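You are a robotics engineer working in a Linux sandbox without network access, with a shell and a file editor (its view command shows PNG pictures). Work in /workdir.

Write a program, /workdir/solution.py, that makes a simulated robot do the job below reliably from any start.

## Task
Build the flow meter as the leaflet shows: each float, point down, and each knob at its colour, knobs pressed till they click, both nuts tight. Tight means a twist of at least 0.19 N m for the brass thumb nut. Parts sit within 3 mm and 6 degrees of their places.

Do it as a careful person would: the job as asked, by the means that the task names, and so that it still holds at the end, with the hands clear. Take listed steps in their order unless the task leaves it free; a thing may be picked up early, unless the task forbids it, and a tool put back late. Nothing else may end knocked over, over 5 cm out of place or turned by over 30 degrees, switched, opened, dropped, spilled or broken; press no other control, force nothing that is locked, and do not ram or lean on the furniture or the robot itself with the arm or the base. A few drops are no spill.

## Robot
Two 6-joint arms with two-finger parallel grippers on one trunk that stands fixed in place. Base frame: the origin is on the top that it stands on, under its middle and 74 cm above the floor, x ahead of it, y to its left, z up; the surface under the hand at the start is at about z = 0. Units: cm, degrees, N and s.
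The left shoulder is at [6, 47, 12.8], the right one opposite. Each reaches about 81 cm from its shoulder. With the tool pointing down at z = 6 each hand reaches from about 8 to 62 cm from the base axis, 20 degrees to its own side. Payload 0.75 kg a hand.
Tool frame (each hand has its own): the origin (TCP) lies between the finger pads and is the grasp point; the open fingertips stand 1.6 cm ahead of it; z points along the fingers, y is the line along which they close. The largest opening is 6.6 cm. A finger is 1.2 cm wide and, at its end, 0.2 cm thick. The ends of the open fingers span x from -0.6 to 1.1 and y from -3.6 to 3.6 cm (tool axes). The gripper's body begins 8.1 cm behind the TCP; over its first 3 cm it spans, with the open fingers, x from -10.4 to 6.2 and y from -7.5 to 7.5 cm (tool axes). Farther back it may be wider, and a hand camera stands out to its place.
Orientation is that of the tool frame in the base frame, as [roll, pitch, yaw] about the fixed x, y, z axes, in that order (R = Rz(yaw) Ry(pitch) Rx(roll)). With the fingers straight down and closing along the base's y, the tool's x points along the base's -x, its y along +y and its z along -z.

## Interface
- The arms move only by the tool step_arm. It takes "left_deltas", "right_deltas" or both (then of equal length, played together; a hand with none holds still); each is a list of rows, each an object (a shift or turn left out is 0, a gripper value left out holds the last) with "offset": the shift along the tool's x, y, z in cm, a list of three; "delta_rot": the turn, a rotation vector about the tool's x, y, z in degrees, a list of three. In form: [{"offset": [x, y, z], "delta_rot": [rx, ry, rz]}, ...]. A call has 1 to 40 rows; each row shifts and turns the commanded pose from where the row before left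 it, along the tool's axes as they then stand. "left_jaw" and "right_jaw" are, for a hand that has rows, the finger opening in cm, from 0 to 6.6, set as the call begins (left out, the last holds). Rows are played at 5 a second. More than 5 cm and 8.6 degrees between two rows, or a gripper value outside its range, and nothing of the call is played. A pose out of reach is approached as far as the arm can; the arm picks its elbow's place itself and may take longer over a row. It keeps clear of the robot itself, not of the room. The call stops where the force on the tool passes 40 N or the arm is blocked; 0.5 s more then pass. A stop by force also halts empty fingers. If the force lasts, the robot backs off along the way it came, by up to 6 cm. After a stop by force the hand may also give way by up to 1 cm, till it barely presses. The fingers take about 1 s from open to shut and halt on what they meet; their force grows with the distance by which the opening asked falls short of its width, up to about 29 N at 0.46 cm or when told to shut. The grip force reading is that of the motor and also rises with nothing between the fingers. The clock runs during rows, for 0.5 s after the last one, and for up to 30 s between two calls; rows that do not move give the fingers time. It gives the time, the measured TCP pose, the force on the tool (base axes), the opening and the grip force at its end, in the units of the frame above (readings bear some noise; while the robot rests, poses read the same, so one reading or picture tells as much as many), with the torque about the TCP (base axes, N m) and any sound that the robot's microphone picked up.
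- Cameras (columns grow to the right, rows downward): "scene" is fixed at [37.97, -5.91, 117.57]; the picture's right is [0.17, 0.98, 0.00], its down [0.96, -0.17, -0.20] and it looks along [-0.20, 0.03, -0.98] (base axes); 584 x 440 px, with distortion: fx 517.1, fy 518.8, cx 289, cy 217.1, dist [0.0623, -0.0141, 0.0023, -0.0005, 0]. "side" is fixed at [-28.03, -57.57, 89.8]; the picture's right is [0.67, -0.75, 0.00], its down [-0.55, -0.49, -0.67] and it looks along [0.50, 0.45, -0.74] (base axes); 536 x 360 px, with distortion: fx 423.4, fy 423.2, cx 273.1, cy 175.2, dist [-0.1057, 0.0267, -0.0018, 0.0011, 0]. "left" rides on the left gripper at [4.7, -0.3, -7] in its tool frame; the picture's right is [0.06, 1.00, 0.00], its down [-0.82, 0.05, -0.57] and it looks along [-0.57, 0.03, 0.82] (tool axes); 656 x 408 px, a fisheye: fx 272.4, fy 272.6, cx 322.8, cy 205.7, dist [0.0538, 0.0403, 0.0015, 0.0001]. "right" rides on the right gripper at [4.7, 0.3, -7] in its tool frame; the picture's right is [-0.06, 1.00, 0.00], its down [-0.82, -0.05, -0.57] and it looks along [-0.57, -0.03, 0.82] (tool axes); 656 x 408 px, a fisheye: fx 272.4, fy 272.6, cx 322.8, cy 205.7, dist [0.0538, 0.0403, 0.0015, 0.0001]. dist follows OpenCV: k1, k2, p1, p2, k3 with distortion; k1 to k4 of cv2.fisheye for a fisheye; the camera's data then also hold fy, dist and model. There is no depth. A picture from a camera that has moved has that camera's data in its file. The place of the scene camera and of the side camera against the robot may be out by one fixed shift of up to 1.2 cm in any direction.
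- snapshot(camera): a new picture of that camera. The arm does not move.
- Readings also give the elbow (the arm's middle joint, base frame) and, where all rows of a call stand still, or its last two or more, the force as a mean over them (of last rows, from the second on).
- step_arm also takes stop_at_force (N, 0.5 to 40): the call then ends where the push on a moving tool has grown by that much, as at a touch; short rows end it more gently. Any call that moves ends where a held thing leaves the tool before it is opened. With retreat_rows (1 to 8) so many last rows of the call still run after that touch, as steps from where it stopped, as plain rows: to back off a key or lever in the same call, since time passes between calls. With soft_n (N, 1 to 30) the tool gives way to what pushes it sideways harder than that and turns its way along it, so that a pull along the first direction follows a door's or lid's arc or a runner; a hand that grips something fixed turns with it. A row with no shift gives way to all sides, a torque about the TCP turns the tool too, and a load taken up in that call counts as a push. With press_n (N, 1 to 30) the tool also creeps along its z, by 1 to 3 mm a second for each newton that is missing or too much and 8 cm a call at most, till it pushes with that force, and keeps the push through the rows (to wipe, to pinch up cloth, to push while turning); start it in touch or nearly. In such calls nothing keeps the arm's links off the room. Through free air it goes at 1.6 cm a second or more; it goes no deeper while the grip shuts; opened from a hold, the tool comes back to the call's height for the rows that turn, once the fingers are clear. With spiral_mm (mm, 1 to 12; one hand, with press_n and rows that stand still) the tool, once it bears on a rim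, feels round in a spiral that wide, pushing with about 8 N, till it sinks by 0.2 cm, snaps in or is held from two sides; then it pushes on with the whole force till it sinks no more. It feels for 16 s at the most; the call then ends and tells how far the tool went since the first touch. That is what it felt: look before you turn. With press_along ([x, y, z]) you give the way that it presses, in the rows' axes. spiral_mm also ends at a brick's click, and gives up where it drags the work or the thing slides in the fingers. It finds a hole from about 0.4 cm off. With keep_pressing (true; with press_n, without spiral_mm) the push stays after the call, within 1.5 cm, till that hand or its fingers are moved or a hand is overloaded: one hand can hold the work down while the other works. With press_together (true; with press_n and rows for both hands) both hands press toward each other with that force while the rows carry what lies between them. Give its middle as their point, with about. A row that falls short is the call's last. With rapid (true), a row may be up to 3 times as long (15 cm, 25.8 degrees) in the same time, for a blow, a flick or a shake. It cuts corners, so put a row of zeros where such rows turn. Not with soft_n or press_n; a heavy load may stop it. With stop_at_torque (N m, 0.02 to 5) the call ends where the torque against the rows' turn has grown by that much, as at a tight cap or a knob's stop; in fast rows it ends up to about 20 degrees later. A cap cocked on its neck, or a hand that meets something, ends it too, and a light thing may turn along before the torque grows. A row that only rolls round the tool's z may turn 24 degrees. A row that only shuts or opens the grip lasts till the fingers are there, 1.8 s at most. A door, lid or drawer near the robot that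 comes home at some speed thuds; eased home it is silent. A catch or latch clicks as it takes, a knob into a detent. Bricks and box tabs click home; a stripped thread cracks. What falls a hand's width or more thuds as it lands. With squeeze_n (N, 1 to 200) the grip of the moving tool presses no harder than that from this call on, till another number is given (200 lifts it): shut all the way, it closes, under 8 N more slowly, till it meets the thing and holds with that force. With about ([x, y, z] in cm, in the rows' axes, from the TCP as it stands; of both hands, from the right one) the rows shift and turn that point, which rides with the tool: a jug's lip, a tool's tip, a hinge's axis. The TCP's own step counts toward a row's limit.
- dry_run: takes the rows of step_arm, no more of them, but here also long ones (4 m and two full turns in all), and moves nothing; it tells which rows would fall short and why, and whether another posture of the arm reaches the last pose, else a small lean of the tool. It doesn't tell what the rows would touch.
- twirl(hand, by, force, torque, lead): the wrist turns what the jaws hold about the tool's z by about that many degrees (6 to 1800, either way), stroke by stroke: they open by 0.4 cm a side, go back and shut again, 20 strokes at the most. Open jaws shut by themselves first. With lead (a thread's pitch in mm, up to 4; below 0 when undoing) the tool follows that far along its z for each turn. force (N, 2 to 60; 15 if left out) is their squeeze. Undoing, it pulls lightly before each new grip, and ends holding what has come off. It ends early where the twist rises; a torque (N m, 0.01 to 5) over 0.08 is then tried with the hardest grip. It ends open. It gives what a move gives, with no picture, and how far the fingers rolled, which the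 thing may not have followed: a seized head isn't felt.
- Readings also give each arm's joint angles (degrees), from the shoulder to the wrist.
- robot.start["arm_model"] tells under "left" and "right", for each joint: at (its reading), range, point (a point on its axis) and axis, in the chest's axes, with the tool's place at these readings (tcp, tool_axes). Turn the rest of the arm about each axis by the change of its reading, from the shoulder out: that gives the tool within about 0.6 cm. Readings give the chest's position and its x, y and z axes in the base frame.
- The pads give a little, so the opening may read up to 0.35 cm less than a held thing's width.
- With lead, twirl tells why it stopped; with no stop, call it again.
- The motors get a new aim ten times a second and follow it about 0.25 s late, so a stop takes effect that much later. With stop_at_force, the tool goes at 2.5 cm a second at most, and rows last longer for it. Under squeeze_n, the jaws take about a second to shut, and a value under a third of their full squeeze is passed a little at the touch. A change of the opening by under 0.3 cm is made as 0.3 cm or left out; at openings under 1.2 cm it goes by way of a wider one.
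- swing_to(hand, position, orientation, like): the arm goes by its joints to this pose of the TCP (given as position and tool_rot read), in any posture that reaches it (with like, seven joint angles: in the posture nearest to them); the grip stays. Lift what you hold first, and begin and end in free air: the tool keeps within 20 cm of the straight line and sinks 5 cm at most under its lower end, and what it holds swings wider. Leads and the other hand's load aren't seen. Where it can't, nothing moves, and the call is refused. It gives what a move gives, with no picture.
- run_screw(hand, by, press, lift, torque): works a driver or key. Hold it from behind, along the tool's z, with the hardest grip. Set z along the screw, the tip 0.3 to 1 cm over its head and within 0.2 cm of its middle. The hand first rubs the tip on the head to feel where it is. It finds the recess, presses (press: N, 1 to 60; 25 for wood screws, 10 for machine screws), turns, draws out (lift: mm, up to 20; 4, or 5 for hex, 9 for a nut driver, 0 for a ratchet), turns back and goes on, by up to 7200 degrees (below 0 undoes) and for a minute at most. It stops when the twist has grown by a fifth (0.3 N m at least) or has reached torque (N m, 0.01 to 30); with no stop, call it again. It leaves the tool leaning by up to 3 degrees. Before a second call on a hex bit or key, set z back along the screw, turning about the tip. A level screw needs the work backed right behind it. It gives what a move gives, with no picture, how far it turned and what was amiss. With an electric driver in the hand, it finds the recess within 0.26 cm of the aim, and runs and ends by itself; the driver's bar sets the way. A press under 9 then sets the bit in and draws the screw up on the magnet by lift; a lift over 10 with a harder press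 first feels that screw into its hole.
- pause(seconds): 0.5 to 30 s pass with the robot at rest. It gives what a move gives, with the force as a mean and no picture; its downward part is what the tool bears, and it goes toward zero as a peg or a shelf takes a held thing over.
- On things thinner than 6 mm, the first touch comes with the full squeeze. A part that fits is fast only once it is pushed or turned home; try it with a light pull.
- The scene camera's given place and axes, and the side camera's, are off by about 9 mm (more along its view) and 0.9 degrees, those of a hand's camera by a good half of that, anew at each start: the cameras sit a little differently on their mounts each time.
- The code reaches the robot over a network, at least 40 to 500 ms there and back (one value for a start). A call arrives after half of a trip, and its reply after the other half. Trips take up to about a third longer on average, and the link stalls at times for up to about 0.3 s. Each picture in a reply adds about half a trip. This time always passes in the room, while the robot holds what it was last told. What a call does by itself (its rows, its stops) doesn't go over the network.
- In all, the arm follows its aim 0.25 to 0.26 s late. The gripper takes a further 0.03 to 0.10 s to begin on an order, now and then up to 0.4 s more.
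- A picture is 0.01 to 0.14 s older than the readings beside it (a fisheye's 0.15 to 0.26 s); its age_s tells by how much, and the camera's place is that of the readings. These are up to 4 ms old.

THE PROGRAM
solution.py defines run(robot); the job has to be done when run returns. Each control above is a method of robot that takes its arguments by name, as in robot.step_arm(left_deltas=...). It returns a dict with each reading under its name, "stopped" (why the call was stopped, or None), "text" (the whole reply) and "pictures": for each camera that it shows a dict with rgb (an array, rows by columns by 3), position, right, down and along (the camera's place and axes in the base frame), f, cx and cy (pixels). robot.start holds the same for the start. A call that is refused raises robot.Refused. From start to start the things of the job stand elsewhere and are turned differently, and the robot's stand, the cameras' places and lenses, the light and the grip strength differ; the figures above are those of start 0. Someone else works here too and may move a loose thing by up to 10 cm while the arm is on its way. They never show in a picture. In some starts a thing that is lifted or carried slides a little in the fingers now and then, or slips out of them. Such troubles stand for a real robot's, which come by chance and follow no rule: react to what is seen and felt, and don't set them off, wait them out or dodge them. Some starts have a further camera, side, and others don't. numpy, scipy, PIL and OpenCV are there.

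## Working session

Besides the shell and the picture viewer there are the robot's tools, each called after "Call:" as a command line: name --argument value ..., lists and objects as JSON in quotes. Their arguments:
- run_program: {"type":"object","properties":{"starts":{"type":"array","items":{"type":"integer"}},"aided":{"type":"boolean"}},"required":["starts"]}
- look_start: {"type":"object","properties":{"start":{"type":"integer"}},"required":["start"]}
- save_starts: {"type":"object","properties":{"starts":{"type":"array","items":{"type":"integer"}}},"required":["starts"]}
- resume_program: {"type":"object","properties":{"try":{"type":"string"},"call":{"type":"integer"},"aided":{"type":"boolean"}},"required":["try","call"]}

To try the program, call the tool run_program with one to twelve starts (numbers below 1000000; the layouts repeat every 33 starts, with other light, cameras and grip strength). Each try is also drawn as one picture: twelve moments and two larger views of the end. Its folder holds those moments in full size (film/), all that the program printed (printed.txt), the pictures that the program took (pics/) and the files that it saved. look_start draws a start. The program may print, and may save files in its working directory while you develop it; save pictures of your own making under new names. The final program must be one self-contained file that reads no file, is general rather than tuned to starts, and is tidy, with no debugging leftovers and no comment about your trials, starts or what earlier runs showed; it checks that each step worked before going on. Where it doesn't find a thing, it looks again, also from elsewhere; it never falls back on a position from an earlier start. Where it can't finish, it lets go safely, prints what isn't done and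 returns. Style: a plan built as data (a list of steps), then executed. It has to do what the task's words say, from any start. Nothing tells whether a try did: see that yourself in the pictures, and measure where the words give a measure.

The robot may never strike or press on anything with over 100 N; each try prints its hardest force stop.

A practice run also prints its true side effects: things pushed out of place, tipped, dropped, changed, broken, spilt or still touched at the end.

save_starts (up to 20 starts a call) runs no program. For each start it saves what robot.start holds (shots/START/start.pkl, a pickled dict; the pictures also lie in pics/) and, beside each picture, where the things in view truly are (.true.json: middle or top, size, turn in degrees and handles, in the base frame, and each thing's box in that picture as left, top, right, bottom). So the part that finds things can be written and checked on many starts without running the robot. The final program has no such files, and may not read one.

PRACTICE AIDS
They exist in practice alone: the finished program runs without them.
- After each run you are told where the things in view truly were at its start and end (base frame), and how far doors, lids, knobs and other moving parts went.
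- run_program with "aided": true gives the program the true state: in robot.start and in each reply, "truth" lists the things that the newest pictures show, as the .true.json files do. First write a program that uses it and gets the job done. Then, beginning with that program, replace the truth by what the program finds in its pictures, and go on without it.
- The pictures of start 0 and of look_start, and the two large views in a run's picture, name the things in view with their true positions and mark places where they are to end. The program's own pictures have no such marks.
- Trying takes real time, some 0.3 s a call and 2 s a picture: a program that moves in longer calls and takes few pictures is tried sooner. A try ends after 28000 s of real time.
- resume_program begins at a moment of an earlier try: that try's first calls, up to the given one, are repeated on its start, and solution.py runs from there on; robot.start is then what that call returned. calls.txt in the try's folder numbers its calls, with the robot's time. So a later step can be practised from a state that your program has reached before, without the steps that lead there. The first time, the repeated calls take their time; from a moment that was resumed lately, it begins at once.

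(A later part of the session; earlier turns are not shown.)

```bash
cd /workdir && cat src/70_grips.py
```

```text
# ---------------------------------------------------------------- choosing grips

PAD = np.array([0.1, 0, 1.0])  # the point of the tool that takes a part's hold
LIFT = 5.0
EASY, HARD = 5.5, 18  # costs from which a move is worth one, or two, stops on the way


@dataclass
class Place:
    """Where a part is let go, from how much higher it comes down, and how the hand steps aside as it opens."""
    pose: np.ndarray
    entry: float = 0.0
    aside: tuple = (0, 0, 0)


@dataclass
class Move:
    """One arm's way to carry a part: its pose in the tool's frame, on the table and at the end."""
    part: Thing
    arm: Arm
    grip: np.ndarray
    opening: float
    start: np.ndarray
    place: Place
    cost: float
    is_final: bool = True

    @property
    def tool(self):
        return self.start @ inverse(self.grip)


def grips_of(shape, cramped):
    """The poses that a part may have in the tool's frame, and what each gives up in safety."""
    leans = np.arange(-180, 180, 7.5) if shape.is_round else np.arange(-50, 51, 2.5)
    lean, across, out, hold = grid(leans, (0, -0.25, 0.3) if cramped else (0,), (0, 0.3) if cramped else (0,),
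                                   range(1 if shape.is_round and not cramped else len(shape.holds)))
    held = pose(np.array(shape.holds)[hold], downward(0 if shape.is_round else 90, lean))
    return pose(PAD + across[:, None] * X + out[:, None] * Z) @ inverse(held), 4 * (np.abs(across) + out) + 2 * hold * shape.is_round


def alike(shape, where):
    """The poses, turned about its z, in which a part looks as it does in this one."""
    if not shape.is_round:
        return where @ pose(R=turn(Z, [0, 180]))
    if not 10 < tilt_of(where) < 170:
        return where @ pose(R=turn(Z, np.arange(0, 360, 15)))
    return where @ pose(R=turn(Z, np.degrees(np.arctan2(where[2, 1], where[2, 0])) + np.array([0, 180])))


def pick_opening(shape, cramped=False):
    return min(shape.width + (0.9 if cramped else 1.4), WIDE_OPEN)


def release_opening(shape):
    return max(shape.width + 0.7, 1.3)


def hold_costs(bench, arm, part, place, grips, opening, rise):
    """For each grip and each like pose, how awkward it is to come down on a part that stands at a place."""
    tools = pose(place.aside) @ alike(part.shape, place.pose) @ inverse(grips)[:, None]
    costs = np.full(tools.shape[:2], np.inf)
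    usable = tools[..., 2, 2] < -0.45
    q = arm.joints_for(np.array([shifted(tools[usable], height * Z) for height in (0, 1.2, 2.5, (2.5 + rise) / 2, rise)]))
    leeway = arm.leeway(q).min(0)
    space = bench.space(arm, hand_balls(opening), [part], parked(bench.other(arm)), [Thing(part.shape, place.pose)])
    gaps = space.clearance(np.where(leeway[:, None] > 0, q, np.nan)).min(0)
    awkward = (((180 - tilt_of(tools[usable])) / 22)**2 + (q[0, :, 5] / 110)**2 + (q[0, :, 3] / 50)**2
               + np.interp(leeway, (0, 3, 4.5, 8), (60, 12, 1.5, 0))
               + np.interp(gaps, (-0.3, 0, 0.1, 0.25, 0.5), (40, 9, 4, 1.2, 0)))
    costs[usable] = np.where(gaps > -0.3, awkward, np.inf)
    return costs


def put_costs(bench, arm, part, place, grips):
    return hold_costs(bench, arm, part, place, grips, release_opening(part.shape), place.entry + 2.5)


def least_cost(moves):
    return min([move.cost for move in moves], default=np.inf)


def varied(moves, count):
    """The first so many moves, leaving out those that come to the part much as an earlier one does."""
    chosen, left = [], np.ones(len(moves), bool)
    approaches = np.array([[*move.tool[:3, :3].ravel(), move.arm.outward] for move in moves])
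    while left.any() and len(chosen) < count:
        chosen.append(moves[left.argmax()])
        left &= norm(approaches - approaches[left.argmax()], axis=1) > 0.3
    return chosen


def moves_between(bench, part, start, place):
    """The ways in which one arm can take a part from a pose to a place, the best first."""
    starts, ends, moves = alike(part.shape, start), alike(part.shape, place.pose), []
    for cramped, arm in itertools.product((False, True), bench.arms):
        if cramped and least_cost(moves) < EASY:
            break
        (grips, risks), opening = grips_of(part.shape, cramped), pick_opening(part.shape, cramped)
        picks = hold_costs(bench, arm, part, Place(start), grips, opening, LIFT)
        grips, risks, picks = (values[np.isfinite(picks).any(1)] for values in (grips, risks, picks))
        if len(grips):
            puts = put_costs(bench, arm, part, place, grips)
            costs = 0.5 * picks + (puts.min(1) + risks + cramped)[:, None]
            moves += [Move(part, arm, grips[g], opening, starts[s], replace(place, pose=ends[puts[g].argmin()]), costs[g, s])
                      for g, s in np.argwhere(np.isfinite(costs))]
    return varied(sorted(moves, key=lambda move: move.cost)[:2000], 20)


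def stops_for(bench, part, lying):
    """Free places on the mat, between the arms, where a part may be stood or laid down."""
    shape, ways = part.shape, [pose()]
    if lying:
        rest = min(shape.lying, key=lambda rest: abs(tilt_of(rest) - tilt_of(part.pose)))
        ways = [flat(0, 0, 0, yaw) @ rest for yaw in range(0, 360, 45 if shape.is_round else 360)]
    x, y, yaw = grid(np.arange(10, 45, 2.0), np.arange(-24, 25, 2.0), (0,) if shape.is_round else (0, 45, 90, 135))
    spots = pose(np.column_stack([x, y, 0 * x]), turn(Z, yaw))
    balls = np.vstack([filling(shape, way) for way in ways])
    solids = solids_of([*bench.fixed[1:], *bench.standing(part)])
    gaps = (solids.distance(apply(spots, balls[:, :3]), 9.0) - balls[:, 3]).min(1)
    chosen = []
    for k in np.argsort(0.2 * np.abs(y) + 0.05 * x - np.minimum(gaps, 5)):
        if len(chosen) < 3 and gaps[k] > 1.2 and all(norm((spot - spots[k])[:3, 3]) > 7 for spot in chosen):
            chosen.append(spots[k])
    return [Place(spot @ way) for spot in chosen for way in ways]


def relays(bench, part, place):
    """Moves to a stop on the mat, from which the other hand or another grip does better.

    A part that is far from upright may first have to be laid down another way round.
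    """
    def moves_via(start, stop, onward):
        moves = moves_between(bench, part, start, stop)[:7] if np.isfinite(onward) else []
        return [replace(move, cost=move.cost + onward + 2, is_final=False) for move in moves]

    stands = [(stop, least_cost(moves_between(bench, part, stop.pose, place))) for stop in stops_for(bench, part, False)]
    moves = [move for stand in stands for move in moves_via(part.pose, *stand)]
    if stands and part.shape.is_round and tilt_of(part.pose) > 10 and least_cost(moves) > HARD:
        for stop in stops_for(bench, part, True):
            if moves_via(part.pose, stop, 0):
                nearest = min(stands, key=lambda stand: norm((stand[0].pose - stop.pose)[:3, 3]))
                onward = moves_via(stop.pose, *nearest) + moves_between(bench, part, stop.pose, place)
                moves += moves_via(part.pose, stop, least_cost(onward))
    return moves


def choose_move(bench, parts, place, whim):
    """The best move for any of these parts; the greater the whim, the likelier another one."""
    moves = [move for part in parts for move in moves_between(bench, part, part.pose, place)]
    if least_cost(moves) > EASY:
        moves += [move for part in parts if part.state == "loose" for move in relays(bench, part, place)]
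    for move in sorted(moves, key=lambda move: move.cost + whim * bench.chance.random())[:30]:
        bench.park(bench.other(move.arm))
        if move.arm.can_reach(move.arm.joints_for(np.array([shifted(move.tool, LIFT * Z), move.tool]))):
            return move
    raise Trouble(f"no hand can take the {parts[0].shape.name} to its place")
```

```bash
cd /workdir && cat src/80_skills.py
```

```text
# ---------------------------------------------------------------- seeing parts from the hand

@dataclass
class Load:
    """A held part, its pose in the tool's frame, and the opening at which it is held."""
    part: Thing
    pose: np.ndarray
    width: float


def rack_of(bench, part):
    return next(rack for rack in bench.things if any(shape is part.shape for shape, _ in RACKED.get(rack.shape, ())))


def locate(bench, view, part, shift, least):
    """A resting part's pose as one picture shows it. One that stands in a rack is located by the rack."""
    hiders = solids_of(bench.standing(part))
    if part.state == "racked":
        rack = rack_of(bench, part)
        found = fit(rack.shape, rack.pose, [view], play_of((shift, shift, 0.05), (0.1, 0.1, 1)), solids_of(bench.standing(rack)), 300)
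        log(f"  rack {found.support:.2f}/{found.count:.0f} {twist_of(inverse(rack.pose) @ found.pose)}")
        if found.support > 0.55:
            guess = found.pose @ inverse(rack.pose) @ part.pose
            found = fit(part.shape, guess, [view], play_of((0.05, 0.05, 0.03), 1), hiders)
            log(f"  {part.shape.name} {found.support:.2f}/{found.count:.0f} {twist_of(inverse(part.pose) @ found.pose)}")
            return found.pose if found.count else guess
    found = fit(part.shape, part.pose, [view], resting_play(part.shape, part.pose, shift, 3), hiders, 300)
    log(f"  {part.shape.name} {found.support:.2f}/{found.count:.0f} {twist_of(inverse(part.pose) @ found.pose)}", part, found.pose)
    if found.support < least:
        raise Lost(f"the {part.shape.name} is not where it was")
    return found.pose if found.support > 0.4 else part.pose


def centred(shape, grip):
    """A part's pose in the tool's frame once the pads have set it straight between them."""
    across = unit(Y - grip[:3, 2] * grip[1, 2]) if shape.is_round else grip[:3, 0] * np.sign(grip[1, 0])
    straight = pose(PAD, turn(np.cross(across, Y), np.degrees(1))) @ pose(-PAD) @ grip
    return shifted(straight, -straight[1, 3] * Y)


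def sight_load(bench, view, arm):
    """Corrects the held part's pose in the tool's frame; it may have slid down or swung between the pads."""
    load, hiders = arm.load, solids_of(bench.standing())
    feel_load(arm)
    if load.part.shape is PLATE:  # seen edge on, it shows neither slide nor swing
        return
    down = unit(-view.tool[2, :3] * [1, 0, 1])
    plumb = pose(PAD, np.array([np.cross(Y, down), Y, down]).T)
    shape = replace(STOPPER, paint=ANY) if load.part.shape is STOPPER else load.part.shape  # dark in the hand's shadow

    def fitted(slid, along, swing, tries):
        grip = shifted(load.pose, slid * down)
        spread = play_of((0.08, 0.04, along), (0.3, swing, 0.3), inverse(grip) @ plumb)
        return fit(shape, view.tool @ grip, [view], spread, hiders, tries)

    near = fitted(0, 0.06, 1.5, 300)
    far = max((fitted(slid, 0.25, 3, 600) for slid in (-0.5, 0, 0.5, 1, 1.5)), key=lambda f: f.score)
    for found in (near, far):
        log(f"  load {found.support:.2f}/{found.count:.0f} {twist_of(inverse(view.tool @ plumb) @ found.pose @ inverse(load.pose) @ plumb)} w {arm.opening}", load.part, found.pose)
    found = far if far.score > near.score + 0.1 else near
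    if found.support > 0.45:
        load.pose = inverse(view.tool) @ found.pose


def has_slipped(arm):
    return arm.opening < 0.3 * arm.load.width


def feel_load(arm):
    if has_slipped(arm):
        raise Lost(f"the {arm.load.part.shape.name} has slipped out of the fingers")


def sight_meter_again(bench, view):
    """The correction that takes the meter to where this picture shows it."""
    hiders = solids_of([*bench.standing(bench.meter), *bench.held(*bench.arms)])
    found = fit(METER, bench.meter.pose, [view], play_of(0.12 if view.arm.load else 0.25, 0.3), hiders, 300)
    log(f"  meter {found.support:.2f}/{found.count:.0f} {twist_of(inverse(bench.meter.pose) @ found.pose)}")
    return found.pose @ inverse(bench.meter.pose) if found.support > 0.5 else pose()


# ---------------------------------------------------------------- picking and placing

TIP = np.array([0.2, 0, FINGERTIP])


def raised(arm, tool, height):
    """Joint angles for a tool pose lifted by a height."""
    q = arm.joints_for(shifted(tool, height * Z))
    if arm.leeway(q) < 0:
        raise Trouble(f"the {arm.side} arm can't reach")
    return q


def rise(bench, arm, least=1.0):
    """Lifts the hand straight up till it is clear, with what it holds or with the fingers shut."""
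    heights = np.arange(least, 16, 0.5)
    q = arm.joints_for(pose(heights[:, None] * Z) @ arm.pose)
    balls = np.vstack([bench.balls(arm), hand_balls(arm.opening if arm.load else 0)])
    gaps = np.where(arm.leeway(q) > 2, bench.space(arm, balls, added=[CLUTTER]).clearance(q), -9)
    if gaps.max() > -9:
        enough = min(gaps.max() - 0.01, 2.0 if arm.load else 1.0)
        arm.slide(shifted(arm.pose, heights[np.argmax(gaps > enough)] * Z), learn=0)


def pick(bench, move):
    part, arm = move.part, move.arm
    part.pose = move.start
    bench.travel(arm, raised(arm, part.pose @ inverse(move.grip), LIFT), move.opening)
    part.pose = locate(bench, bench.look(arm), part, 0.3, 0.45)
    goal = part.pose @ inverse(move.grip)
    arm.slide(shifted(goal, 1.5 * Z))
    arm.settle(shifted(goal, 1.5 * Z), 0.2)
    arm.slide(goal, step=0.4)
    arm.settle(goal, 0.12)
    part.pose = locate(bench, bench.look(arm), part, 0.15, 0.2)
    arm.grip(0)
    log(f"  grip off {twist_of(inverse(move.grip) @ inverse(arm.pose) @ part.pose)} width {arm.opening} force {arm.reply[arm.side + '_gripper_force']}")
    if arm.opening < 0.12:
        raise Lost(f"the grip missed the {part.shape.name}")
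    part.state, arm.load = "held", Load(part, centred(part.shape, inverse(arm.pose) @ part.pose), arm.opening)
    arm.slide(shifted(arm.pose, LIFT * Z))
    sight_load(bench, bench.look(arm), arm)
    if bench.space(arm, bench.balls(arm)).clearance(arm.joints[None])[0] < 0.3:
        rise(bench, arm)


def height_over(arm, goal):
    """How far the held part is above a pose."""
    return (arm.pose @ arm.load.pose)[2, 3] - goal[2, 3]


def over(arm, goal, height):
    """The tool's pose that holds the part at a height above a pose."""
    return shifted(goal, height * Z) @ inverse(arm.load.pose)


def suited(bench, arm, place):
    """The place, turned as suits the present grip best."""
    part = arm.load.part
    costs = put_costs(bench, arm, part, place, arm.load.pose[None])[0]
    if not np.isfinite(costs).any():
        raise Trouble(f"the {part.shape.name} is held awkwardly")
    return replace(place, pose=alike(part.shape, place.pose)[costs.argmin()])


def line_up(bench, arm, place):
    """Brings the held part down over its place by stages; gives the place as the hand's camera sees it."""
    bench.travel(arm, raised(arm, over(arm, place.pose, 0), place.entry + 2.5))
    for height in (1.0, 0.3):
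        view, grip = bench.look(arm), arm.load.pose
        sight_load(bench, view, arm)
        if norm(twist_of(inverse(grip) @ arm.load.pose) / [0.3, 0.3, 0.3, 4, 4, 4]) > 1:
            return line_up(bench, arm, suited(bench, arm, place))
        goal = (sight_meter_again(bench, view) if place.entry else pose()) @ place.pose
        arm.slide(over(arm, goal, place.entry + height), step=0.4)
    return goal


def bear_down(arm, goal, height, force=2.5):
    """Lowers the held part to a height over a pose with a light force (N); tells whether it got there."""
    for _ in range(5):
        above = height_over(arm, goal) - height
        if above > 0:
            arm.push(-force * Z, arm.load.pose[:3, 3], min(above + 0.05, 0.3))
            report(arm, goal, f"borne {force}")
        if height_over(arm, goal) - height > above - 0.06:
            break
    return height_over(arm, goal) < height


def enter(bench, arm, goal, entry):
    """Sets the part's foot into or over what takes it."""
    depth = min(entry, 0.75)
    for attempt in range(6):
        arm.settle(over(arm, goal, entry + 0.25), 0.06, arm.load.pose[:3, 3])
        report(arm, goal, "settled")
        arm.slide(over(arm, goal, entry - depth), step=0.3, learn=0)
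        report(arm, goal, "plunged")
        if not bear_down(arm, goal, entry - 0.6 * depth) and attempt % 3 == 2:
            arm.send([arm.command], press_n=8, spiral_mm=3)
            report(arm, goal, "spiral")
        if height_over(arm, goal) < entry - 0.6 * depth:
            return
        arm.slide(over(arm, goal, entry + 0.8), learn=0)
        sight_load(bench, bench.look(arm), arm)
    raise Trouble(f"the {arm.load.part.shape.name} does not go in")


def lower_home(bench, arm, goal):
    """Takes the part the rest of the way down to its seat."""
    if height_over(arm, goal) > 0.5:
        arm.slide(over(arm, goal, 0.1), learn=0)
        report(arm, goal, "lowered")
    if not bear_down(arm, goal, 0.1) and not bear_down(arm, goal, 0.25, 6):
        arm.push(-1 * Z, arm.load.pose[:3, 3])
    if abs(height_over(arm, goal)) > 0.45:
        sight_load(bench, bench.look(arm), arm)
    if height_over(arm, goal) > 0.45:
        raise Trouble(f"the {arm.load.part.shape.name} does not come to rest on its seat")


def let_go(arm, where, state, aside=(0, 0, 0)):
    part = arm.load.part
    feel_load(arm)
    step = arm.joints_for(shifted(arm.pose, aside)) - arm.joints
    arm.play([arm.corrected(arm.command) + step + SLACK * np.clip(step / 0.1, -1, 1)], release_opening(part.shape))
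    part.pose, part.state, arm.load = where, state, None


def set_down(bench, arm, place):
    """Stands or lays the held part on the mat."""
    goal = line_up(bench, arm, place)
    arm.settle(over(arm, goal, 0.25), 0.15)
    arm.slide(over(arm, goal, -0.05), step=0.2, learn=0)
    bear_down(arm, goal, -0.1, 1.5)
    report(arm, goal, "down")
    let_go(arm, goal, "loose")
    rise(bench, arm)


def insert(bench, arm, step, place):
    goal = line_up(bench, arm, place)
    enter(bench, arm, goal, place.entry)
    if not step.fall:
        lower_home(bench, arm, goal)
    report(arm, goal, "release")
    let_go(arm, goal @ inverse(place.pose) @ step.seat_in(bench.meter), "released", place.aside)
    rise(bench, arm)


def report(arm, seat, what):
    heard = [line for line in arm.reply["text"].splitlines() if line.startswith(("heard", "the ", "stopped"))]
    rel = twist_of(inverse(seat) @ arm.pose @ arm.load.pose)[:5] if arm.load else apply(inverse(seat) @ arm.pose, TIP)
    log(f"  {what} {rel} F {arm.reply[arm.side + '_contact_force']} {arm.opening} {heard or ''}")


# ---------------------------------------------------------------- the backing plate

def post_witness(bench, witness, where):
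    """Sends a free hand to where its camera has the back of the plate at this pose, or else its face, in view."""
    options = postures_facing(witness, apply(where, 2.5 * Z), np.arange(0, 61, 10.0), np.arange(18, 34, 3.0))
    space = bench.space(witness, hand_balls(0), added=[Thing(PLATE, where), CLUTTER])
    options = options[space.clearance(options) > 2.8]
    if not len(options):
        raise Trouble("the free hand can't get a view of the slot")
    rays = (inverse(bench.meter.pose) @ witness.tool_at(options) @ witness.mount)[:, :3, 3] - (SLOT_X, 0, DECK)
    back, up = unit(rays[:, :2])[:, 0], unit(rays)[:, 2]
    best = np.argmin(np.abs(np.maximum(back, -0.5 * back) - 0.68) + np.abs(up - 0.52) + norm(rays, axis=1) / 100
                     + np.abs(options[:, 3]) / 500)
    log(f"  witness {len(options)} {options[best]} ray {rays[best]}")
    bench.travel(witness, options[best], 0)


def sight_plate(bench, arm, skew):
    """Corrects the held plate's pose by the other hand's camera, to which the meter seems moved by skew."""
    view = bench.look(bench.other(arm))
    feel_load(arm)
    guess, hiders = skew @ arm.pose @ arm.load.pose, solids_of(bench.standing())
    spread = play_of((0.1, 0.1, 0.3), (2.5, 0.4, 0.4), pose(apply(inverse(arm.load.pose), PAD)))
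    near, far = (fit(PLATE, shifted(guess, -slid * Z), [view], spread, hiders, 1500) for slid in (0, 0.9))
    found = far if far.score > near.score + 0.05 else near
    log(f"  plate {found.support:.2f}/{found.count:.0f} {twist_of(inverse(guess) @ found.pose)}", arm.load.part, inverse(skew) @ found.pose)
    if found.support > 0.4:
        arm.load.pose = inverse(skew @ arm.pose) @ found.pose


def left_corner(bench, arm):
    """The held plate's lower left corner in the meter's frame."""
    corners = apply(inverse(bench.meter.pose) @ arm.pose @ arm.load.pose, [(0, -7, 0), (0, 7, 0)])
    return corners[corners[:, 1].argmax()]


def slot_in(bench, arm, step, place):
    """Sets the slanted plate's low corner into the slot and draws it to the slot's end, so that the rest falls in."""
    back, left = bench.meter.pose[:3, :2].T
    bench.travel(arm, raised(arm, over(arm, place.pose, 0), place.entry + 2.5))
    post_witness(bench, bench.other(arm), place.pose)
    skew = sight_meter_again(bench, bench.look(bench.other(arm)))
    for behind, short in ((0, 0.35), (0, 0.35), (-0.1, 0.5), (0.1, 0.5), (-0.2, 0.35), (0.2, 0.35)):
        start = shifted(place.pose, behind * back - short * left)
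        sight_plate(bench, arm, skew)
        arm.slide(over(arm, start, place.entry + 0.5), step=0.4)
        sight_plate(bench, arm, skew)
        arm.settle(over(arm, start, place.entry + 0.25), 0.06, arm.load.pose[:3, 3])
        log(f"  settled {left_corner(bench, arm)}")
        arm.slide(over(arm, start, -0.15), step=0.3, learn=0)
        sight_plate(bench, arm, skew)
        log(f"  plunged {left_corner(bench, arm)}")
        if left_corner(bench, arm)[2] < DECK - 0.35:
            break
        arm.slide(shifted(arm.pose, 1.5 * Z), learn=0)
    else:
        raise Trouble("the backing plate does not go into its slot")
    for draw in (0.4, 0.65, 0.9):
        if left_corner(bench, arm)[1] < 7.2:
            arm.slide(over(arm, shifted(place.pose, draw * left), -0.25), step=0.3, learn=0)
            log(f"  drawn {left_corner(bench, arm)}")
            bear_down(arm, place.pose, 0.1, 1.5)
    let_go(arm, step.seat_in(bench.meter), "released", place.aside)
    rise(bench, arm)


def leans_back(bench, arm, plate):
    post_witness(bench, arm, plate.pose)
    view = bench.look(arm)
    seat = sight_meter_again(bench, view) @ plate.pose
    spread, hiders = play_of((0.05, 0.08, 0.05), (0.3, 1, 0.3)), solids_of(bench.standing(plate))
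    found = max((fit(PLATE, seat @ pose(R=turn(Y, lean)), [view], spread, hiders, 400) for lean in (0, 3)), key=lambda f: f.score)
    log(f"  lean {found.support:.2f}/{found.count:.0f} {twist_of(inverse(seat) @ found.pose)}", plate, plate.pose @ inverse(seat) @ found.pose)
    return found.support > 0.4 and twist_of(inverse(seat) @ found.pose)[4] > 1.5


def nudge(bench, arm, plate, depth):
    """Brings the shut fingertips from behind to a depth within where the plate's back is when it stands upright."""
    back, balls = plate.pose[:3, 0], hand_balls(0)
    yaw, lean, roll, y = grid(np.arange(105, 256, 15), np.arange(30, 71, 10), np.arange(0, 360, 15), (-5.5, 0, 5.5))
    tools = plate.pose @ pose(X + y[:, None] * Y + 7 * Z, downward(yaw, lean) @ turn(Z, roll)) @ pose(-TIP)
    gaps = (solids_of([plate]).distance(apply(tools, balls[:, :3]), 9.0) - balls[:, 3]).min(1)
    tools = (pose(-(gaps + depth)[:, None] * back) @ tools)[gaps > 0.52]
    q = arm.joints_for(np.array([shifted(tools, 1.5 * back), tools]))
    room = bench.space(arm, balls, [plate]).clearance(np.where(arm.leeway(q)[..., None] > 4, q, np.nan)).min(0)
    best = np.argmax(np.minimum(room, 0.8) - np.nan_to_num(np.abs(q[0, :, 3:]) @ [1, 0, 0.3]) / 300)
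    if room[best] < 0.2:
        raise Trouble("no hand can get at the backing plate")
    bench.travel(arm, q[0, best], 0)
    for away in (0.8, 0.4, 0):
        arm.slide(shifted(tools[best], away * back), step=0.2)
    log(f"  nudge room {room[best]:.2f} {q[0, best]} {(arm.pose - tools[best])[:3, 3]} {apply(inverse(plate.pose) @ arm.pose, TIP)}")
    arm.slide(shifted(tools[best], 2 * back))


def stand_upright(bench, plate):
    """Looks whether the plate has come to lean back in its slot, and if so tips it forward."""
    arm = min(bench.arms, key=lambda arm: norm(arm.shoulder - plate.middle))
    bench.park(bench.other(arm))
    for depth in (0.0, 0.15, 0.3, 0.45):
        if not leans_back(bench, arm, plate):
            return
        nudge(bench, arm, plate, depth)
    raise Trouble("the backing plate leans back in its slot")


# ---------------------------------------------------------------- pressing knobs and tightening nuts

def hand_over(bench, part, height, opening, leans):
    """The arm, and its joint angles, that best put the fingertips at a height on a placed part's axis."""
    grips = pose(FINGERTIP * Z) @ inverse(pose(height * Z, downward(0, leans)))
    costs = np.array([hold_costs(bench, arm, part, Place(part.pose), grips, opening, 2.5) for arm in bench.arms])
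    if not np.isfinite(costs).any():
        raise Trouble(f"no hand can get at the {part.shape.name}")
    k, g, s = np.unravel_index(costs.argmin(), costs.shape)
    bench.park(bench.other(bench.arms[k]))
    return bench.arms[k], alike(part.shape, part.pose)[s] @ inverse(grips[g])


def click(bench, knob):
    """Presses a knob with the shut fingertips till it is heard to click."""
    arm, tool = hand_over(bench, knob, knob.shape.height + 0.6, 0, np.arange(-45, 46, 7.5))
    tool = shifted(tool, apply(tool, FINGERTIP * Z) - apply(tool, TIP))
    bench.travel(arm, raised(arm, tool, 1.2), 0)
    arm.settle(tool, 0.15, TIP)
    arm.sounds.clear()
    for force in (6, 16, 22, 26, 30, 34, 38, 42):
        arm.push(-force * Z, TIP, 0.5 if force < 10 else 0)
        report(arm, knob.pose, f"press {force}")
        if arm.sounds:
            break
    rise(bench, arm)
    if not arm.sounds:
        raise Trouble(f"the {knob.shape.name} does not click")


STROKE = 140  # to either side of the wrist's middle
PITCH = 0.1
BEARING_TWIST, TIGHT_TWIST, AIMED_TWIST = 0.08, 0.19, 0.24  # N m


def tighten(bench, nut):
    """Runs a nut down its rod in strokes of the wrist, and goes on in small steps once it bears."""
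    arm, tool = hand_over(bench, nut, 0.75, pick_opening(NUT), [0])
    tool = arm.tool_at(arm.joints_for(tool) * (1 - ROLL) - STROKE * ROLL)
    bench.travel(arm, raised(arm, tool, 2.5), pick_opening(NUT))
    seen = sight_nut(bench, arm, nut)
    tool[:2, 3] = seen[:2]
    arm.slide(tool, step=0.4)
    free_turn = 360 * (seen[2] - nut.pose[2, 3] - 0.13) / PITCH
    frictions, twists, bearing_grips = [0.09] * 3, [0.0] * 3, 0
    for _ in range(16):
        arm.settle(tool, 0.08)
        arm.grip(0)
        small_steps = 0
        if free_turn > 2 * STROKE:
            frictions.append(arm.roll(2 * STROKE))
            free_turn -= 2 * STROKE
        while arm.joints[5] < STROKE - 5 and small_steps < 10 and sorted(twists)[-3] < AIMED_TWIST:
            bearing = max(twists[-4:]) > BEARING_TWIST
            small_steps += bearing
            twists.append(arm.roll(min(5 if bearing else 35, STROKE - arm.joints[5])) - np.median(frictions))
        arm.grip(pick_opening(NUT))
        log(f"  stroke {arm.joints[5]:.0f} {frictions[3:]} {np.round(twists[-14:], 2)} {apply(inverse(nut.pose) @ arm.pose, FINGERTIP * Z)}")
        bearing_grips += small_steps > 6
        if sorted(twists)[-3] >= AIMED_TWIST or bearing_grips == 5:
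            break
        arm.roll(-STROKE - arm.joints[5])
    rise(bench, arm, 2.0)
    if sight_nut(bench, arm, nut)[2] > nut.pose[2, 3] + 0.2 or sorted(twists)[-3] < TIGHT_TWIST:
        raise Trouble("a nut does not come tight")


def sight_nut(bench, arm, nut):
    guess = shifted(nut.pose, 0.3 * Z)
    found = fit(NUT, guess, [bench.look(arm)], play_of((0.12, 0.12, 0.35), 0.5), solids_of(bench.standing(nut)), 600)
    log(f"  nut {found.support:.2f}/{found.count:.0f} {found.pose[:3, 3] - nut.pose[:3, 3]}", nut, found.pose)
    if found.support < 0.4:
        nut.state = "loose"
        raise Lost("a nut is not on its rod")
    return found.pose[:3, 3]
```

```bash
cd /workdir && cat src/90_plan.py src/95_run.py src/60_bench.py src/65_survey.py
```

```text
# ---------------------------------------------------------------- the plan

@dataclass
class Step:
    """A part, its seat in the meter's frame, and the skills that put it there and finish it.

    The part first meets the meter at entry above its seat. If fall is given,
    it is let go that much above the seat, turned by slant, while the hand
    steps back by aside. Till it is finished it may stand proud of its seat.
    """
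    shape: Shape
    seat: tuple
    entry: float
    put: Callable = insert
    finish: Callable = None
    fall: float = 0.0
    slant: tuple = (0, 0, 0)
    aside: float = 0.0
    proud: float = 0.0

    def seat_in(self, meter):
        return meter.pose @ pose(self.seat)

    def is_seated(self, part, meter):
        off = part.middle - apply(self.seat_in(meter), self.shape.middle)
        return part.shape is self.shape and tilt_of(part.pose) < 5 and norm(off[:2]) < 0.38 and off[2] < 0.35 + self.proud

    def place(self, meter):
        release = meter.pose @ pose(np.add(self.seat, self.fall * Z), turn(np.array(self.slant)))
        return Place(release, self.entry - self.fall, self.aside * meter.pose[:3, 0])


TUBE_FOOT = DECK - 1.5
TUBE_TOP = TUBE_FOOT + TUBE.height
PLATE_SEAT = (SLOT_X, 0, DECK - 1.1)
BAR_FOOT = DECK + SLEEVE.height - 0.1
NUT_FOOT = BAR_FOOT + BAR.height

PLAN = (
    [Step(KNOBS[colour], (KNOB_X, y, DECK - 0.6), 1.1, finish=click, proud=0.6) for colour, y in COLOUR_Y.items()]
    + [Step(SLEEVE, (0, y, DECK - 0.05), ROD_TOP - DECK + 0.05) for y in (ROD_Y, -ROD_Y)]
    + [Step(TUBE, (0, y, TUBE_FOOT), 1.5) for y in COLOUR_Y.values()]
    + [Step(FLOATS[colour], (0, y, TUBE_FOOT), TUBE.height, fall=8.0) for colour, y in COLOUR_Y.items()]
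    + [Step(STOPPER, (0, y, TUBE_TOP - 0.88), 0.88) for y in COLOUR_Y.values()]
    + [Step(PLATE, PLATE_SEAT, 1.6, put=slot_in, fall=0.8, slant=(-4, 1.5, 0), aside=0.25)]
    + [Step(BAR, (0, 0, BAR_FOOT), ROD_TOP - BAR_FOOT)]
    + [Step(NUT, (0, y, NUT_FOOT), ROD_TOP - NUT_FOOT, finish=tighten, fall=0.6, proud=0.6)
       for y in (ROD_Y, -ROD_Y)]
    + [Step(PLATE, PLATE_SEAT, 1.6, finish=stand_upright)])


# ---------------------------------------------------------------- carrying out the plan

ATTEMPTS = 9


def fetch(bench, shape, place, whim):
    """Takes a part into a hand that can bring it to its place; gives that arm."""
    for _ in range(4):
        parts = [part for part in bench.things if part.shape is shape and part.state in ("loose", "racked")]
        if not parts:
            raise Lost(f"no {shape.name} is to be seen")
        in_the_way = [part for part in parts if norm((part.pose - place.pose)[:2, 3]) < 1.5]
        move = choose_move(bench, in_the_way or parts, place, whim)
        log(f"{shape.name} {move.arm.side} cost {move.cost:.1f} final {move.is_final} lean {180 - tilt_of(move.start @ inverse(move.grip)):.0f} {180 - tilt_of(move.place.pose @ inverse(move.grip)):.0f} at {move.part.middle} opening {move.opening:.1f}")
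        pick(bench, move)
        if move.is_final:
            return move.arm
        set_down(bench, move.arm, move.place)
    raise Trouble(f"no good grip on the {shape.name} is found")


def looks_at(bench, arm, part):
    """Pictures of a placed part, one at a time: from where the hand is, then from the meter's front or back."""
    yield bench.look(bench.other(arm) if part.shape is PLATE else arm)
    postures = postures_round(bench, arm, part.middle, 8)
    for q in sorted(postures, key=lambda q: -abs((inverse(bench.meter.pose) @ arm.tool_at(q) @ arm.mount)[0, 3] - SLOT_X))[:3]:
        bench.travel(arm, q)
        yield bench.look(arm)


def check_seat(bench, arm, step, part):
    hiders = solids_of([thing for thing in bench.standing(part) if thing.shape is not TUBE])
    spread = play_of((0.1, 0.1, 0.3), 1.5) if part.shape.is_round else play_of((0.1, 0.25, 0.3), (2.5, 1.5, 1))
    best = UNSEEN
    for view in looks_at(bench, arm, part):
        found = fit(part.shape, part.pose, [view], spread, hiders, 600)
        log(f"  seat {found.support:.2f}/{found.count:.0f} {twist_of(inverse(part.pose) @ found.pose)}", part, found.pose)
        if found.support > 0.42 and found.count > 6:
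            if step.is_seated(Thing(part.shape, found.pose), bench.meter):
                part.state = "placed"
                return
            best = max(best, found, key=lambda f: f.score)
    if best.count:
        part.pose, part.state = best.pose, "loose"
        raise Trouble(f"the {part.shape.name} does not sit in its place")
    part.state = "missing"
    raise Lost(f"the {part.shape.name} is not to be seen in its place")


def clear_hands(bench):
    """Lifts both hands clear after a mishap; tells whether one has lost what it held."""
    dropped = False
    for arm in bench.arms:
        arm.rest()
        if arm.load and has_slipped(arm):
            arm.load.part.state, arm.load, dropped = "missing", None, True
        if not arm.load and 0.12 < arm.opening and arm.jaw == 0:
            arm.grip(arm.opening + 1)
        rise(bench, arm, 0.5)
    return dropped


def put_aside(bench, arm):
    """Sets what the hand holds down on the mat."""
    part = arm.load.part
    for stop in stops_for(bench, part, False) + stops_for(bench, part, True):
        if np.isfinite(put_costs(bench, arm, part, stop, arm.load.pose[None])).any():
            return set_down(bench, arm, suited(bench, arm, stop))
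    raise Trouble(f"there is no room to put the {part.shape.name} down")


def recover(bench, step, mishap, attempt):
    """Gets ready for another attempt at a step; gives its part if that has found its seat by itself."""
    if clear_hands(bench) or isinstance(mishap, Lost):
        look_again(bench, attempt, [(step.shape, step.seat_in(bench.meter))])
        for part in bench.things:
            if part.state == "loose" and step.is_seated(part, bench.meter):
                part.pose, part.state = step.seat_in(bench.meter), "placed"
                return part
    for arm in bench.arms:
        if arm.load and step.shape is not PLATE:
            costs = put_costs(bench, arm, arm.load.part, step.place(bench.meter), arm.load.pose[None])
            if attempt % 3 == 0 or costs.min() > 4 * EASY:
                put_aside(bench, arm)
    return None


def carry_out(bench, step):
    place, mishap = step.place(bench.meter), None
    part = next((part for part in bench.things if part.state == "placed" and step.is_seated(part, bench.meter)), None)
    for attempt in range(ATTEMPTS):
        try:
            if mishap:
                part = recover(bench, step, mishap, attempt) or part
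            if part is None or part.state not in ("released", "placed"):
                arm = next((arm for arm in bench.arms if arm.load), None) or fetch(bench, step.shape, place, 2 * attempt)
                part = arm.load.part
                step.put(bench, arm, step, suited(bench, arm, place))
            if part.state == "released":
                check_seat(bench, arm, step, part)
            if step.finish:
                step.finish(bench, part)
            return
        except (Trouble, bench.robot.Refused) as trouble:
            print(f"{step.shape.name}: {trouble}")
            log(f"TROUBLE {step.shape.name}: {trouble}")
            mishap = trouble
    raise Trouble(mishap)


def get_to_know(bench):
    for attempt in range(3):
        try:
            return explore(bench, attempt)
        except (Trouble, bench.robot.Refused) as trouble:
            print(f"survey: {trouble}")
    raise Trouble("the table could not be surveyed")


def withdraw(bench):
    """Leaves both hands empty and out of the way."""
    for arm in bench.arms:
        try:
            if arm.load:
                clear_hands(bench)
            if arm.load:
                put_aside(bench, arm)
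            rise(bench, arm, 0.5)
            bench.park(arm)
        except (Trouble, bench.robot.Refused) as trouble:
            print(f"withdrawing: {trouble}")


def run(robot):
    bench, left = Bench(robot), list(PLAN)
    try:
        get_to_know(bench)
        while left:
            carry_out(bench, left[0])
            left.pop(0)
    except Trouble as trouble:
        print(f"Stopped, because {trouble}. Not done: {', '.join(step.shape.name for step in left)}.")
    withdraw(bench)


# ---------------------------------------------------------------- the bench

def furniture(arms):
    """The table, the camera's pole and the arms' eight-sided feet."""
    table = Shape("table", [block(-60, 120, -120, 120, -20, 0)])
    pole = Shape("pole", [post(0, 0, 5.8, 0, 7), post(0, 0, 3.8, 0, 20), post(0, 0, 2.6, 0, 90)])
    plate = Shape("foot plate", [block(-10.2, 10.2, -4.2, 4.2, 0, 1.5), block(-4.2, 4.2, -10.2, 10.2, 0, 1.5)])
    foot = Shape("foot", [post(0, 0, 7, 0, 8), post(0, 0, 6, 0, 17), block(-20, -6, -5.5, 5.5, 0, 8)])
    return [Thing(table, pose()), Thing(pole, pose())] + [
        Thing(shape, flat(*arm.shoulder[:2], 0, yaw)) for arm in arms for shape, yaw in ((plate, 0), (plate, 45), (foot, 0))]


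UNEXPLORED = [Thing(Shape("parts", [block(12, 60, -40, 40, 0, 16.5)]), pose()),
              Thing(Shape("leaflet", [block(0, 10, -40, 50, 0, 32)]), pose((37, 0, 0), turn(Y, 28)))]

# What may stand anywhere on the mat without having been seen there.
CLUTTER = Thing(Shape("clutter", [block(-10, 62, -64, 64, 0, 3)]), pose())


class Bench:
    """The two arms, and what is known of the things round them."""

    def __init__(self, robot):
        self.robot = robot
        self.arms = [Arm(robot, side) for side in ("left", "right")]
        self.fixed = furniture(self.arms)
        self.things = list(UNEXPLORED)
        self.meter = None
        self.chance = np.random.default_rng(0)

    def other(self, arm):
        return self.arms[1 - self.arms.index(arm)]

    def look(self, arm):
        arm.rest()
        self.other(arm).read(arm.reply)
        return View(self.robot.snapshot(camera=arm.side)["pictures"][arm.side], arm)

    def standing(self, *left_out):
        return [thing for thing in self.things if thing.state not in ("held", "missing") and thing not in left_out]

    def held(self, *arms):
        return [Thing(arm.load.part.shape, arm.pose @ arm.load.pose) for arm in arms if arm.load]

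    def space(self, arm, balls, left_out=(), idle=None, added=()):
        """The arm's room; idle gives the other arm's joint angles, if not those that it has now."""
        other = self.other(arm)
        middles, radii = arm_balls(other, other.joints if idle is None else idle, COARSE_HAND)
        bulk = Thing(Shape("arm", [post(x, y, r, z - r, z + r) for (x, y, z), r in zip(middles, radii)]), pose())
        return Space(arm, solids_of([*self.fixed, bulk, *self.held(other), *self.standing(*left_out), *added]), balls)

    def balls(self, arm):
        """Balls in the tool's frame that fill the hand and what it holds."""
        held = [filling(arm.load.part.shape, arm.load.pose)] if arm.load else []
        return np.vstack([hand_balls(arm.opening), *held])

    def travel(self, arm, goal, jaw=None):
        """Takes the arm, with what it holds, to these joint angles by a free way."""
        balls = self.balls(arm) if jaw is None else np.vstack([self.balls(arm), hand_balls(jaw)])
        arm.follow(self.space(arm, balls, added=[CLUTTER]).route(arm.joints, goal), jaw, eased=True)

    def park(self, arm):
        if np.abs(arm.joints - parked(arm)).max() > 4:
            self.travel(arm, parked(arm), WIDE_OPEN)


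def overhead(arm, inward, radius, height, lean=0):
    """Joint angles that hold the tool at a bearing and distance from the shoulder."""
    bearing = -inward * arm.outward
    place = arm.shoulder * [1, 1, 0] + radius * turn(Z, bearing) @ X + height * Z
    return arm.joints_for(pose(place, downward(bearing, lean)))


def parked(arm):
    return overhead(arm, -10, 24, 26)


# ---------------------------------------------------------------- the survey

# Bearing inward from the shoulder, distance from it, the tool's lean and the wrist's roll.
SURVEY = ((75, 27, 0, 150), (10, 27, 0, 150), (-12, 26, -15, 0), (-8, 36, 0, 0), (25, 35, 0, 0), (28, 26, -15, 0),
          (62, 26, -15, 0), (55, 39, 0, 0), (85, 36, 0, 0), (98, 26, -15, 0))


def sweep(bench, arm, unlike=0.0):
    """Pictures of the arm's side of the table, from the usual postures or from ones that much unlike them."""
    views = []
    for inward, radius, lean, roll in SURVEY + unlike * bench.chance.uniform(-1, 1, (len(SURVEY), 4)) * [8, 2, 5, 15]:
        bench.travel(arm, overhead(arm, inward, radius, 23, lean) + roll * arm.outward * ROLL, WIDE_OPEN)
        views.append(bench.look(arm))
    return views


def postures_facing(arm, place, leans, distances):
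    """Joint angles at which the hand's camera looks past the fingers at a place."""
    yaw, lean, far = grid(np.arange(-180, 180, 15.0), leans, distances)
    axes = downward(yaw, lean)
    ahead = arm.mount[:3, 3] + far[:, None] * [-0.21, 0, 0.98]
    options = arm.joints_for(pose(place - (axes @ ahead[..., None])[..., 0], axes))
    return options[arm.leeway(options) > 3]


def postures_round(bench, arm, place, count):
    """Free postures, as unlike each other as may be, for looking down at a place."""
    options = postures_facing(arm, place, np.arange(-20, 41, 10.0), [23.0, 27.0])
    options = options[np.abs(options[:, 3]) < 45]
    options = options[bench.space(arm, hand_balls(WIDE_OPEN)).clearance(options) > 2]
    if not len(options):
        return []
    scaled = options * [2, 1, 1, 1, 1, 0.4]
    chosen = [norm(scaled - np.median(scaled, 0), axis=1).argmin()]
    while len(chosen) < count:
        chosen.append(norm(scaled[:, None] - scaled[chosen], axis=-1).min(1).argmax())
    return sorted(options[chosen], key=lambda q: q[5])


def sight_meter(meter, views):
    """Sightings of the meter in those of the views that show it; the best sets its pose."""
    fits = [(fit(METER, Map([view]).meter(), [view], play_of((0.4, 0.4, 1.2), 2.5), tries=1000), view) for view in views]
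    fits = [(found, view) for found, view in fits if found.support > 0.65 and found.count > 80]
    if fits:
        best = max((found for found, _ in fits), key=lambda found: found.count).pose
        meter.pose = flat(*best[:2, 3], 0, yaw_of(best))
    return [sighting(view, meter, found) for found, view in fits]


def find_slab(survey, shape, tint):
    """A rack or the bar, or None."""
    fits = [fit(shape, guess, nearest_views(survey.views, guess[:3, 3], 1), play_of((0.6, 0.6, 0.3), (1, 1, 3)), tries=600)
            for guess in survey.slab(shape, tint)]
    best = max(fits, key=lambda found: found.score)
    return Thing(shape, flat(*best.pose[:2, 3], 0, yaw_of(best.pose))) if best.support > 0.55 else None


def contents(rack):
    return [Thing(shape, rack.pose @ where, "racked") for shape, where in RACKED[rack.shape]]


def explore(bench, attempt):
    """Looks at the whole table, calibrates the arms, and finds the things."""
    for arm in sorted(bench.arms, key=lambda arm: -abs(arm.pose[1, 3])):
        bench.park(arm)
    meter, views, sightings = Thing(METER, None), [], []
    for arm in bench.arms:
        swept = sweep(bench, arm, unlike=attempt > 0)
        arm.seen_mount = mount_from_fingers(arm, swept[2::2])
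        sightings += sight_meter(meter, swept[6:])
        if meter.pose is None:
            raise Trouble("the meter's base is not to be seen")
        views += swept
        for q in postures_round(bench, arm, apply(meter.pose, (-1.5, 0, DECK)), 6):
            bench.travel(arm, q)
            views.append(bench.look(arm))
            sightings += sight_meter(meter, views[-1:])
        bench.park(arm)
    calibrate(bench.arms, sightings)

    survey = Map(views)
    leaflet = Thing(LEAFLET, survey.leaflet())
    survey.leave_out([Thing(METER_BLOCKS, meter.pose), leaflet])
    racks = [find_slab(survey, shape, "light") for shape in RACKED]
    if None in racks:
        raise Trouble("a rack is not to be seen")
    for rack in racks:
        for view in nearest_views(views, rack.middle, 8):
            found = fit(rack.shape, rack.pose, [view], play_of(0.4, 1.5), solids_of([meter, *contents(rack)]), 400)
            if found.support > 0.65 and found.count > 25:
                sightings.append(sighting(view, rack, found))
    calibrate(bench.arms, sightings)

    bench.meter = meter
    missing = [Thing(shape, pose(), "missing") for shape in (BAR, *LOOSE)]
    bench.things = [meter, leaflet, *racks, *contents(racks[0]), *contents(racks[1]), *missing]
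    take_stock(bench, survey)


def look_again(bench, attempt, seats):
    """Looks at the whole table anew, for things that have been moved or have fallen."""
    views = []
    for arm in bench.arms:
        bench.park(bench.other(arm))
        views += sweep(bench, arm, unlike=attempt > 1)
    survey = Map(views)
    survey.leave_out([Thing(METER_BLOCKS, bench.meter.pose), *(thing for thing in bench.things if thing.shape is LEAFLET)])
    for rack in (thing for thing in bench.things if thing.shape in RACKED):
        found = find_slab(survey, rack.shape, "light")
        if found and norm(twist_of(inverse(rack.pose) @ found.pose) / [0.5, 0.5, 0.5, 3, 3, 3]) > 1:
            for part in bench.things:
                if part.state == "racked" and rack_of(bench, part) is rack:
                    part.pose = found.pose @ inverse(rack.pose) @ part.pose
            rack.pose = found.pose
    take_stock(bench, survey, seats)


def take_stock(bench, survey, seats=()):
    """Finds the parts that are not known to be in a rack or in the meter; seats pairs shapes with poses to try."""
    sought = [part for part in bench.things if part.state in ("loose", "missing")]
    for part in sought:
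        part.state = "missing"
    survey.leave_out([*bench.fixed[2:], *bench.standing(bench.meter)])
    for bar in (part for part in sought if part.shape is BAR):
        found = find_slab(survey, BAR, "dark")
        if found:
            bar.pose, bar.state = found.pose, "loose"
            survey.leave_out([bar])
    for found, _ in find_parts(survey, [part.shape for part in sought if part.shape is not BAR], bench.standing(), seats):
        part = next(part for part in sought if part.shape is found.shape and part.state == "missing")
        part.pose, part.state = found.pose, "loose"
    for part in sought:
        log(f"stock {part.shape.name} {part.state} {part.middle} tilt {tilt_of(part.pose):.0f}", part, part.pose)
```

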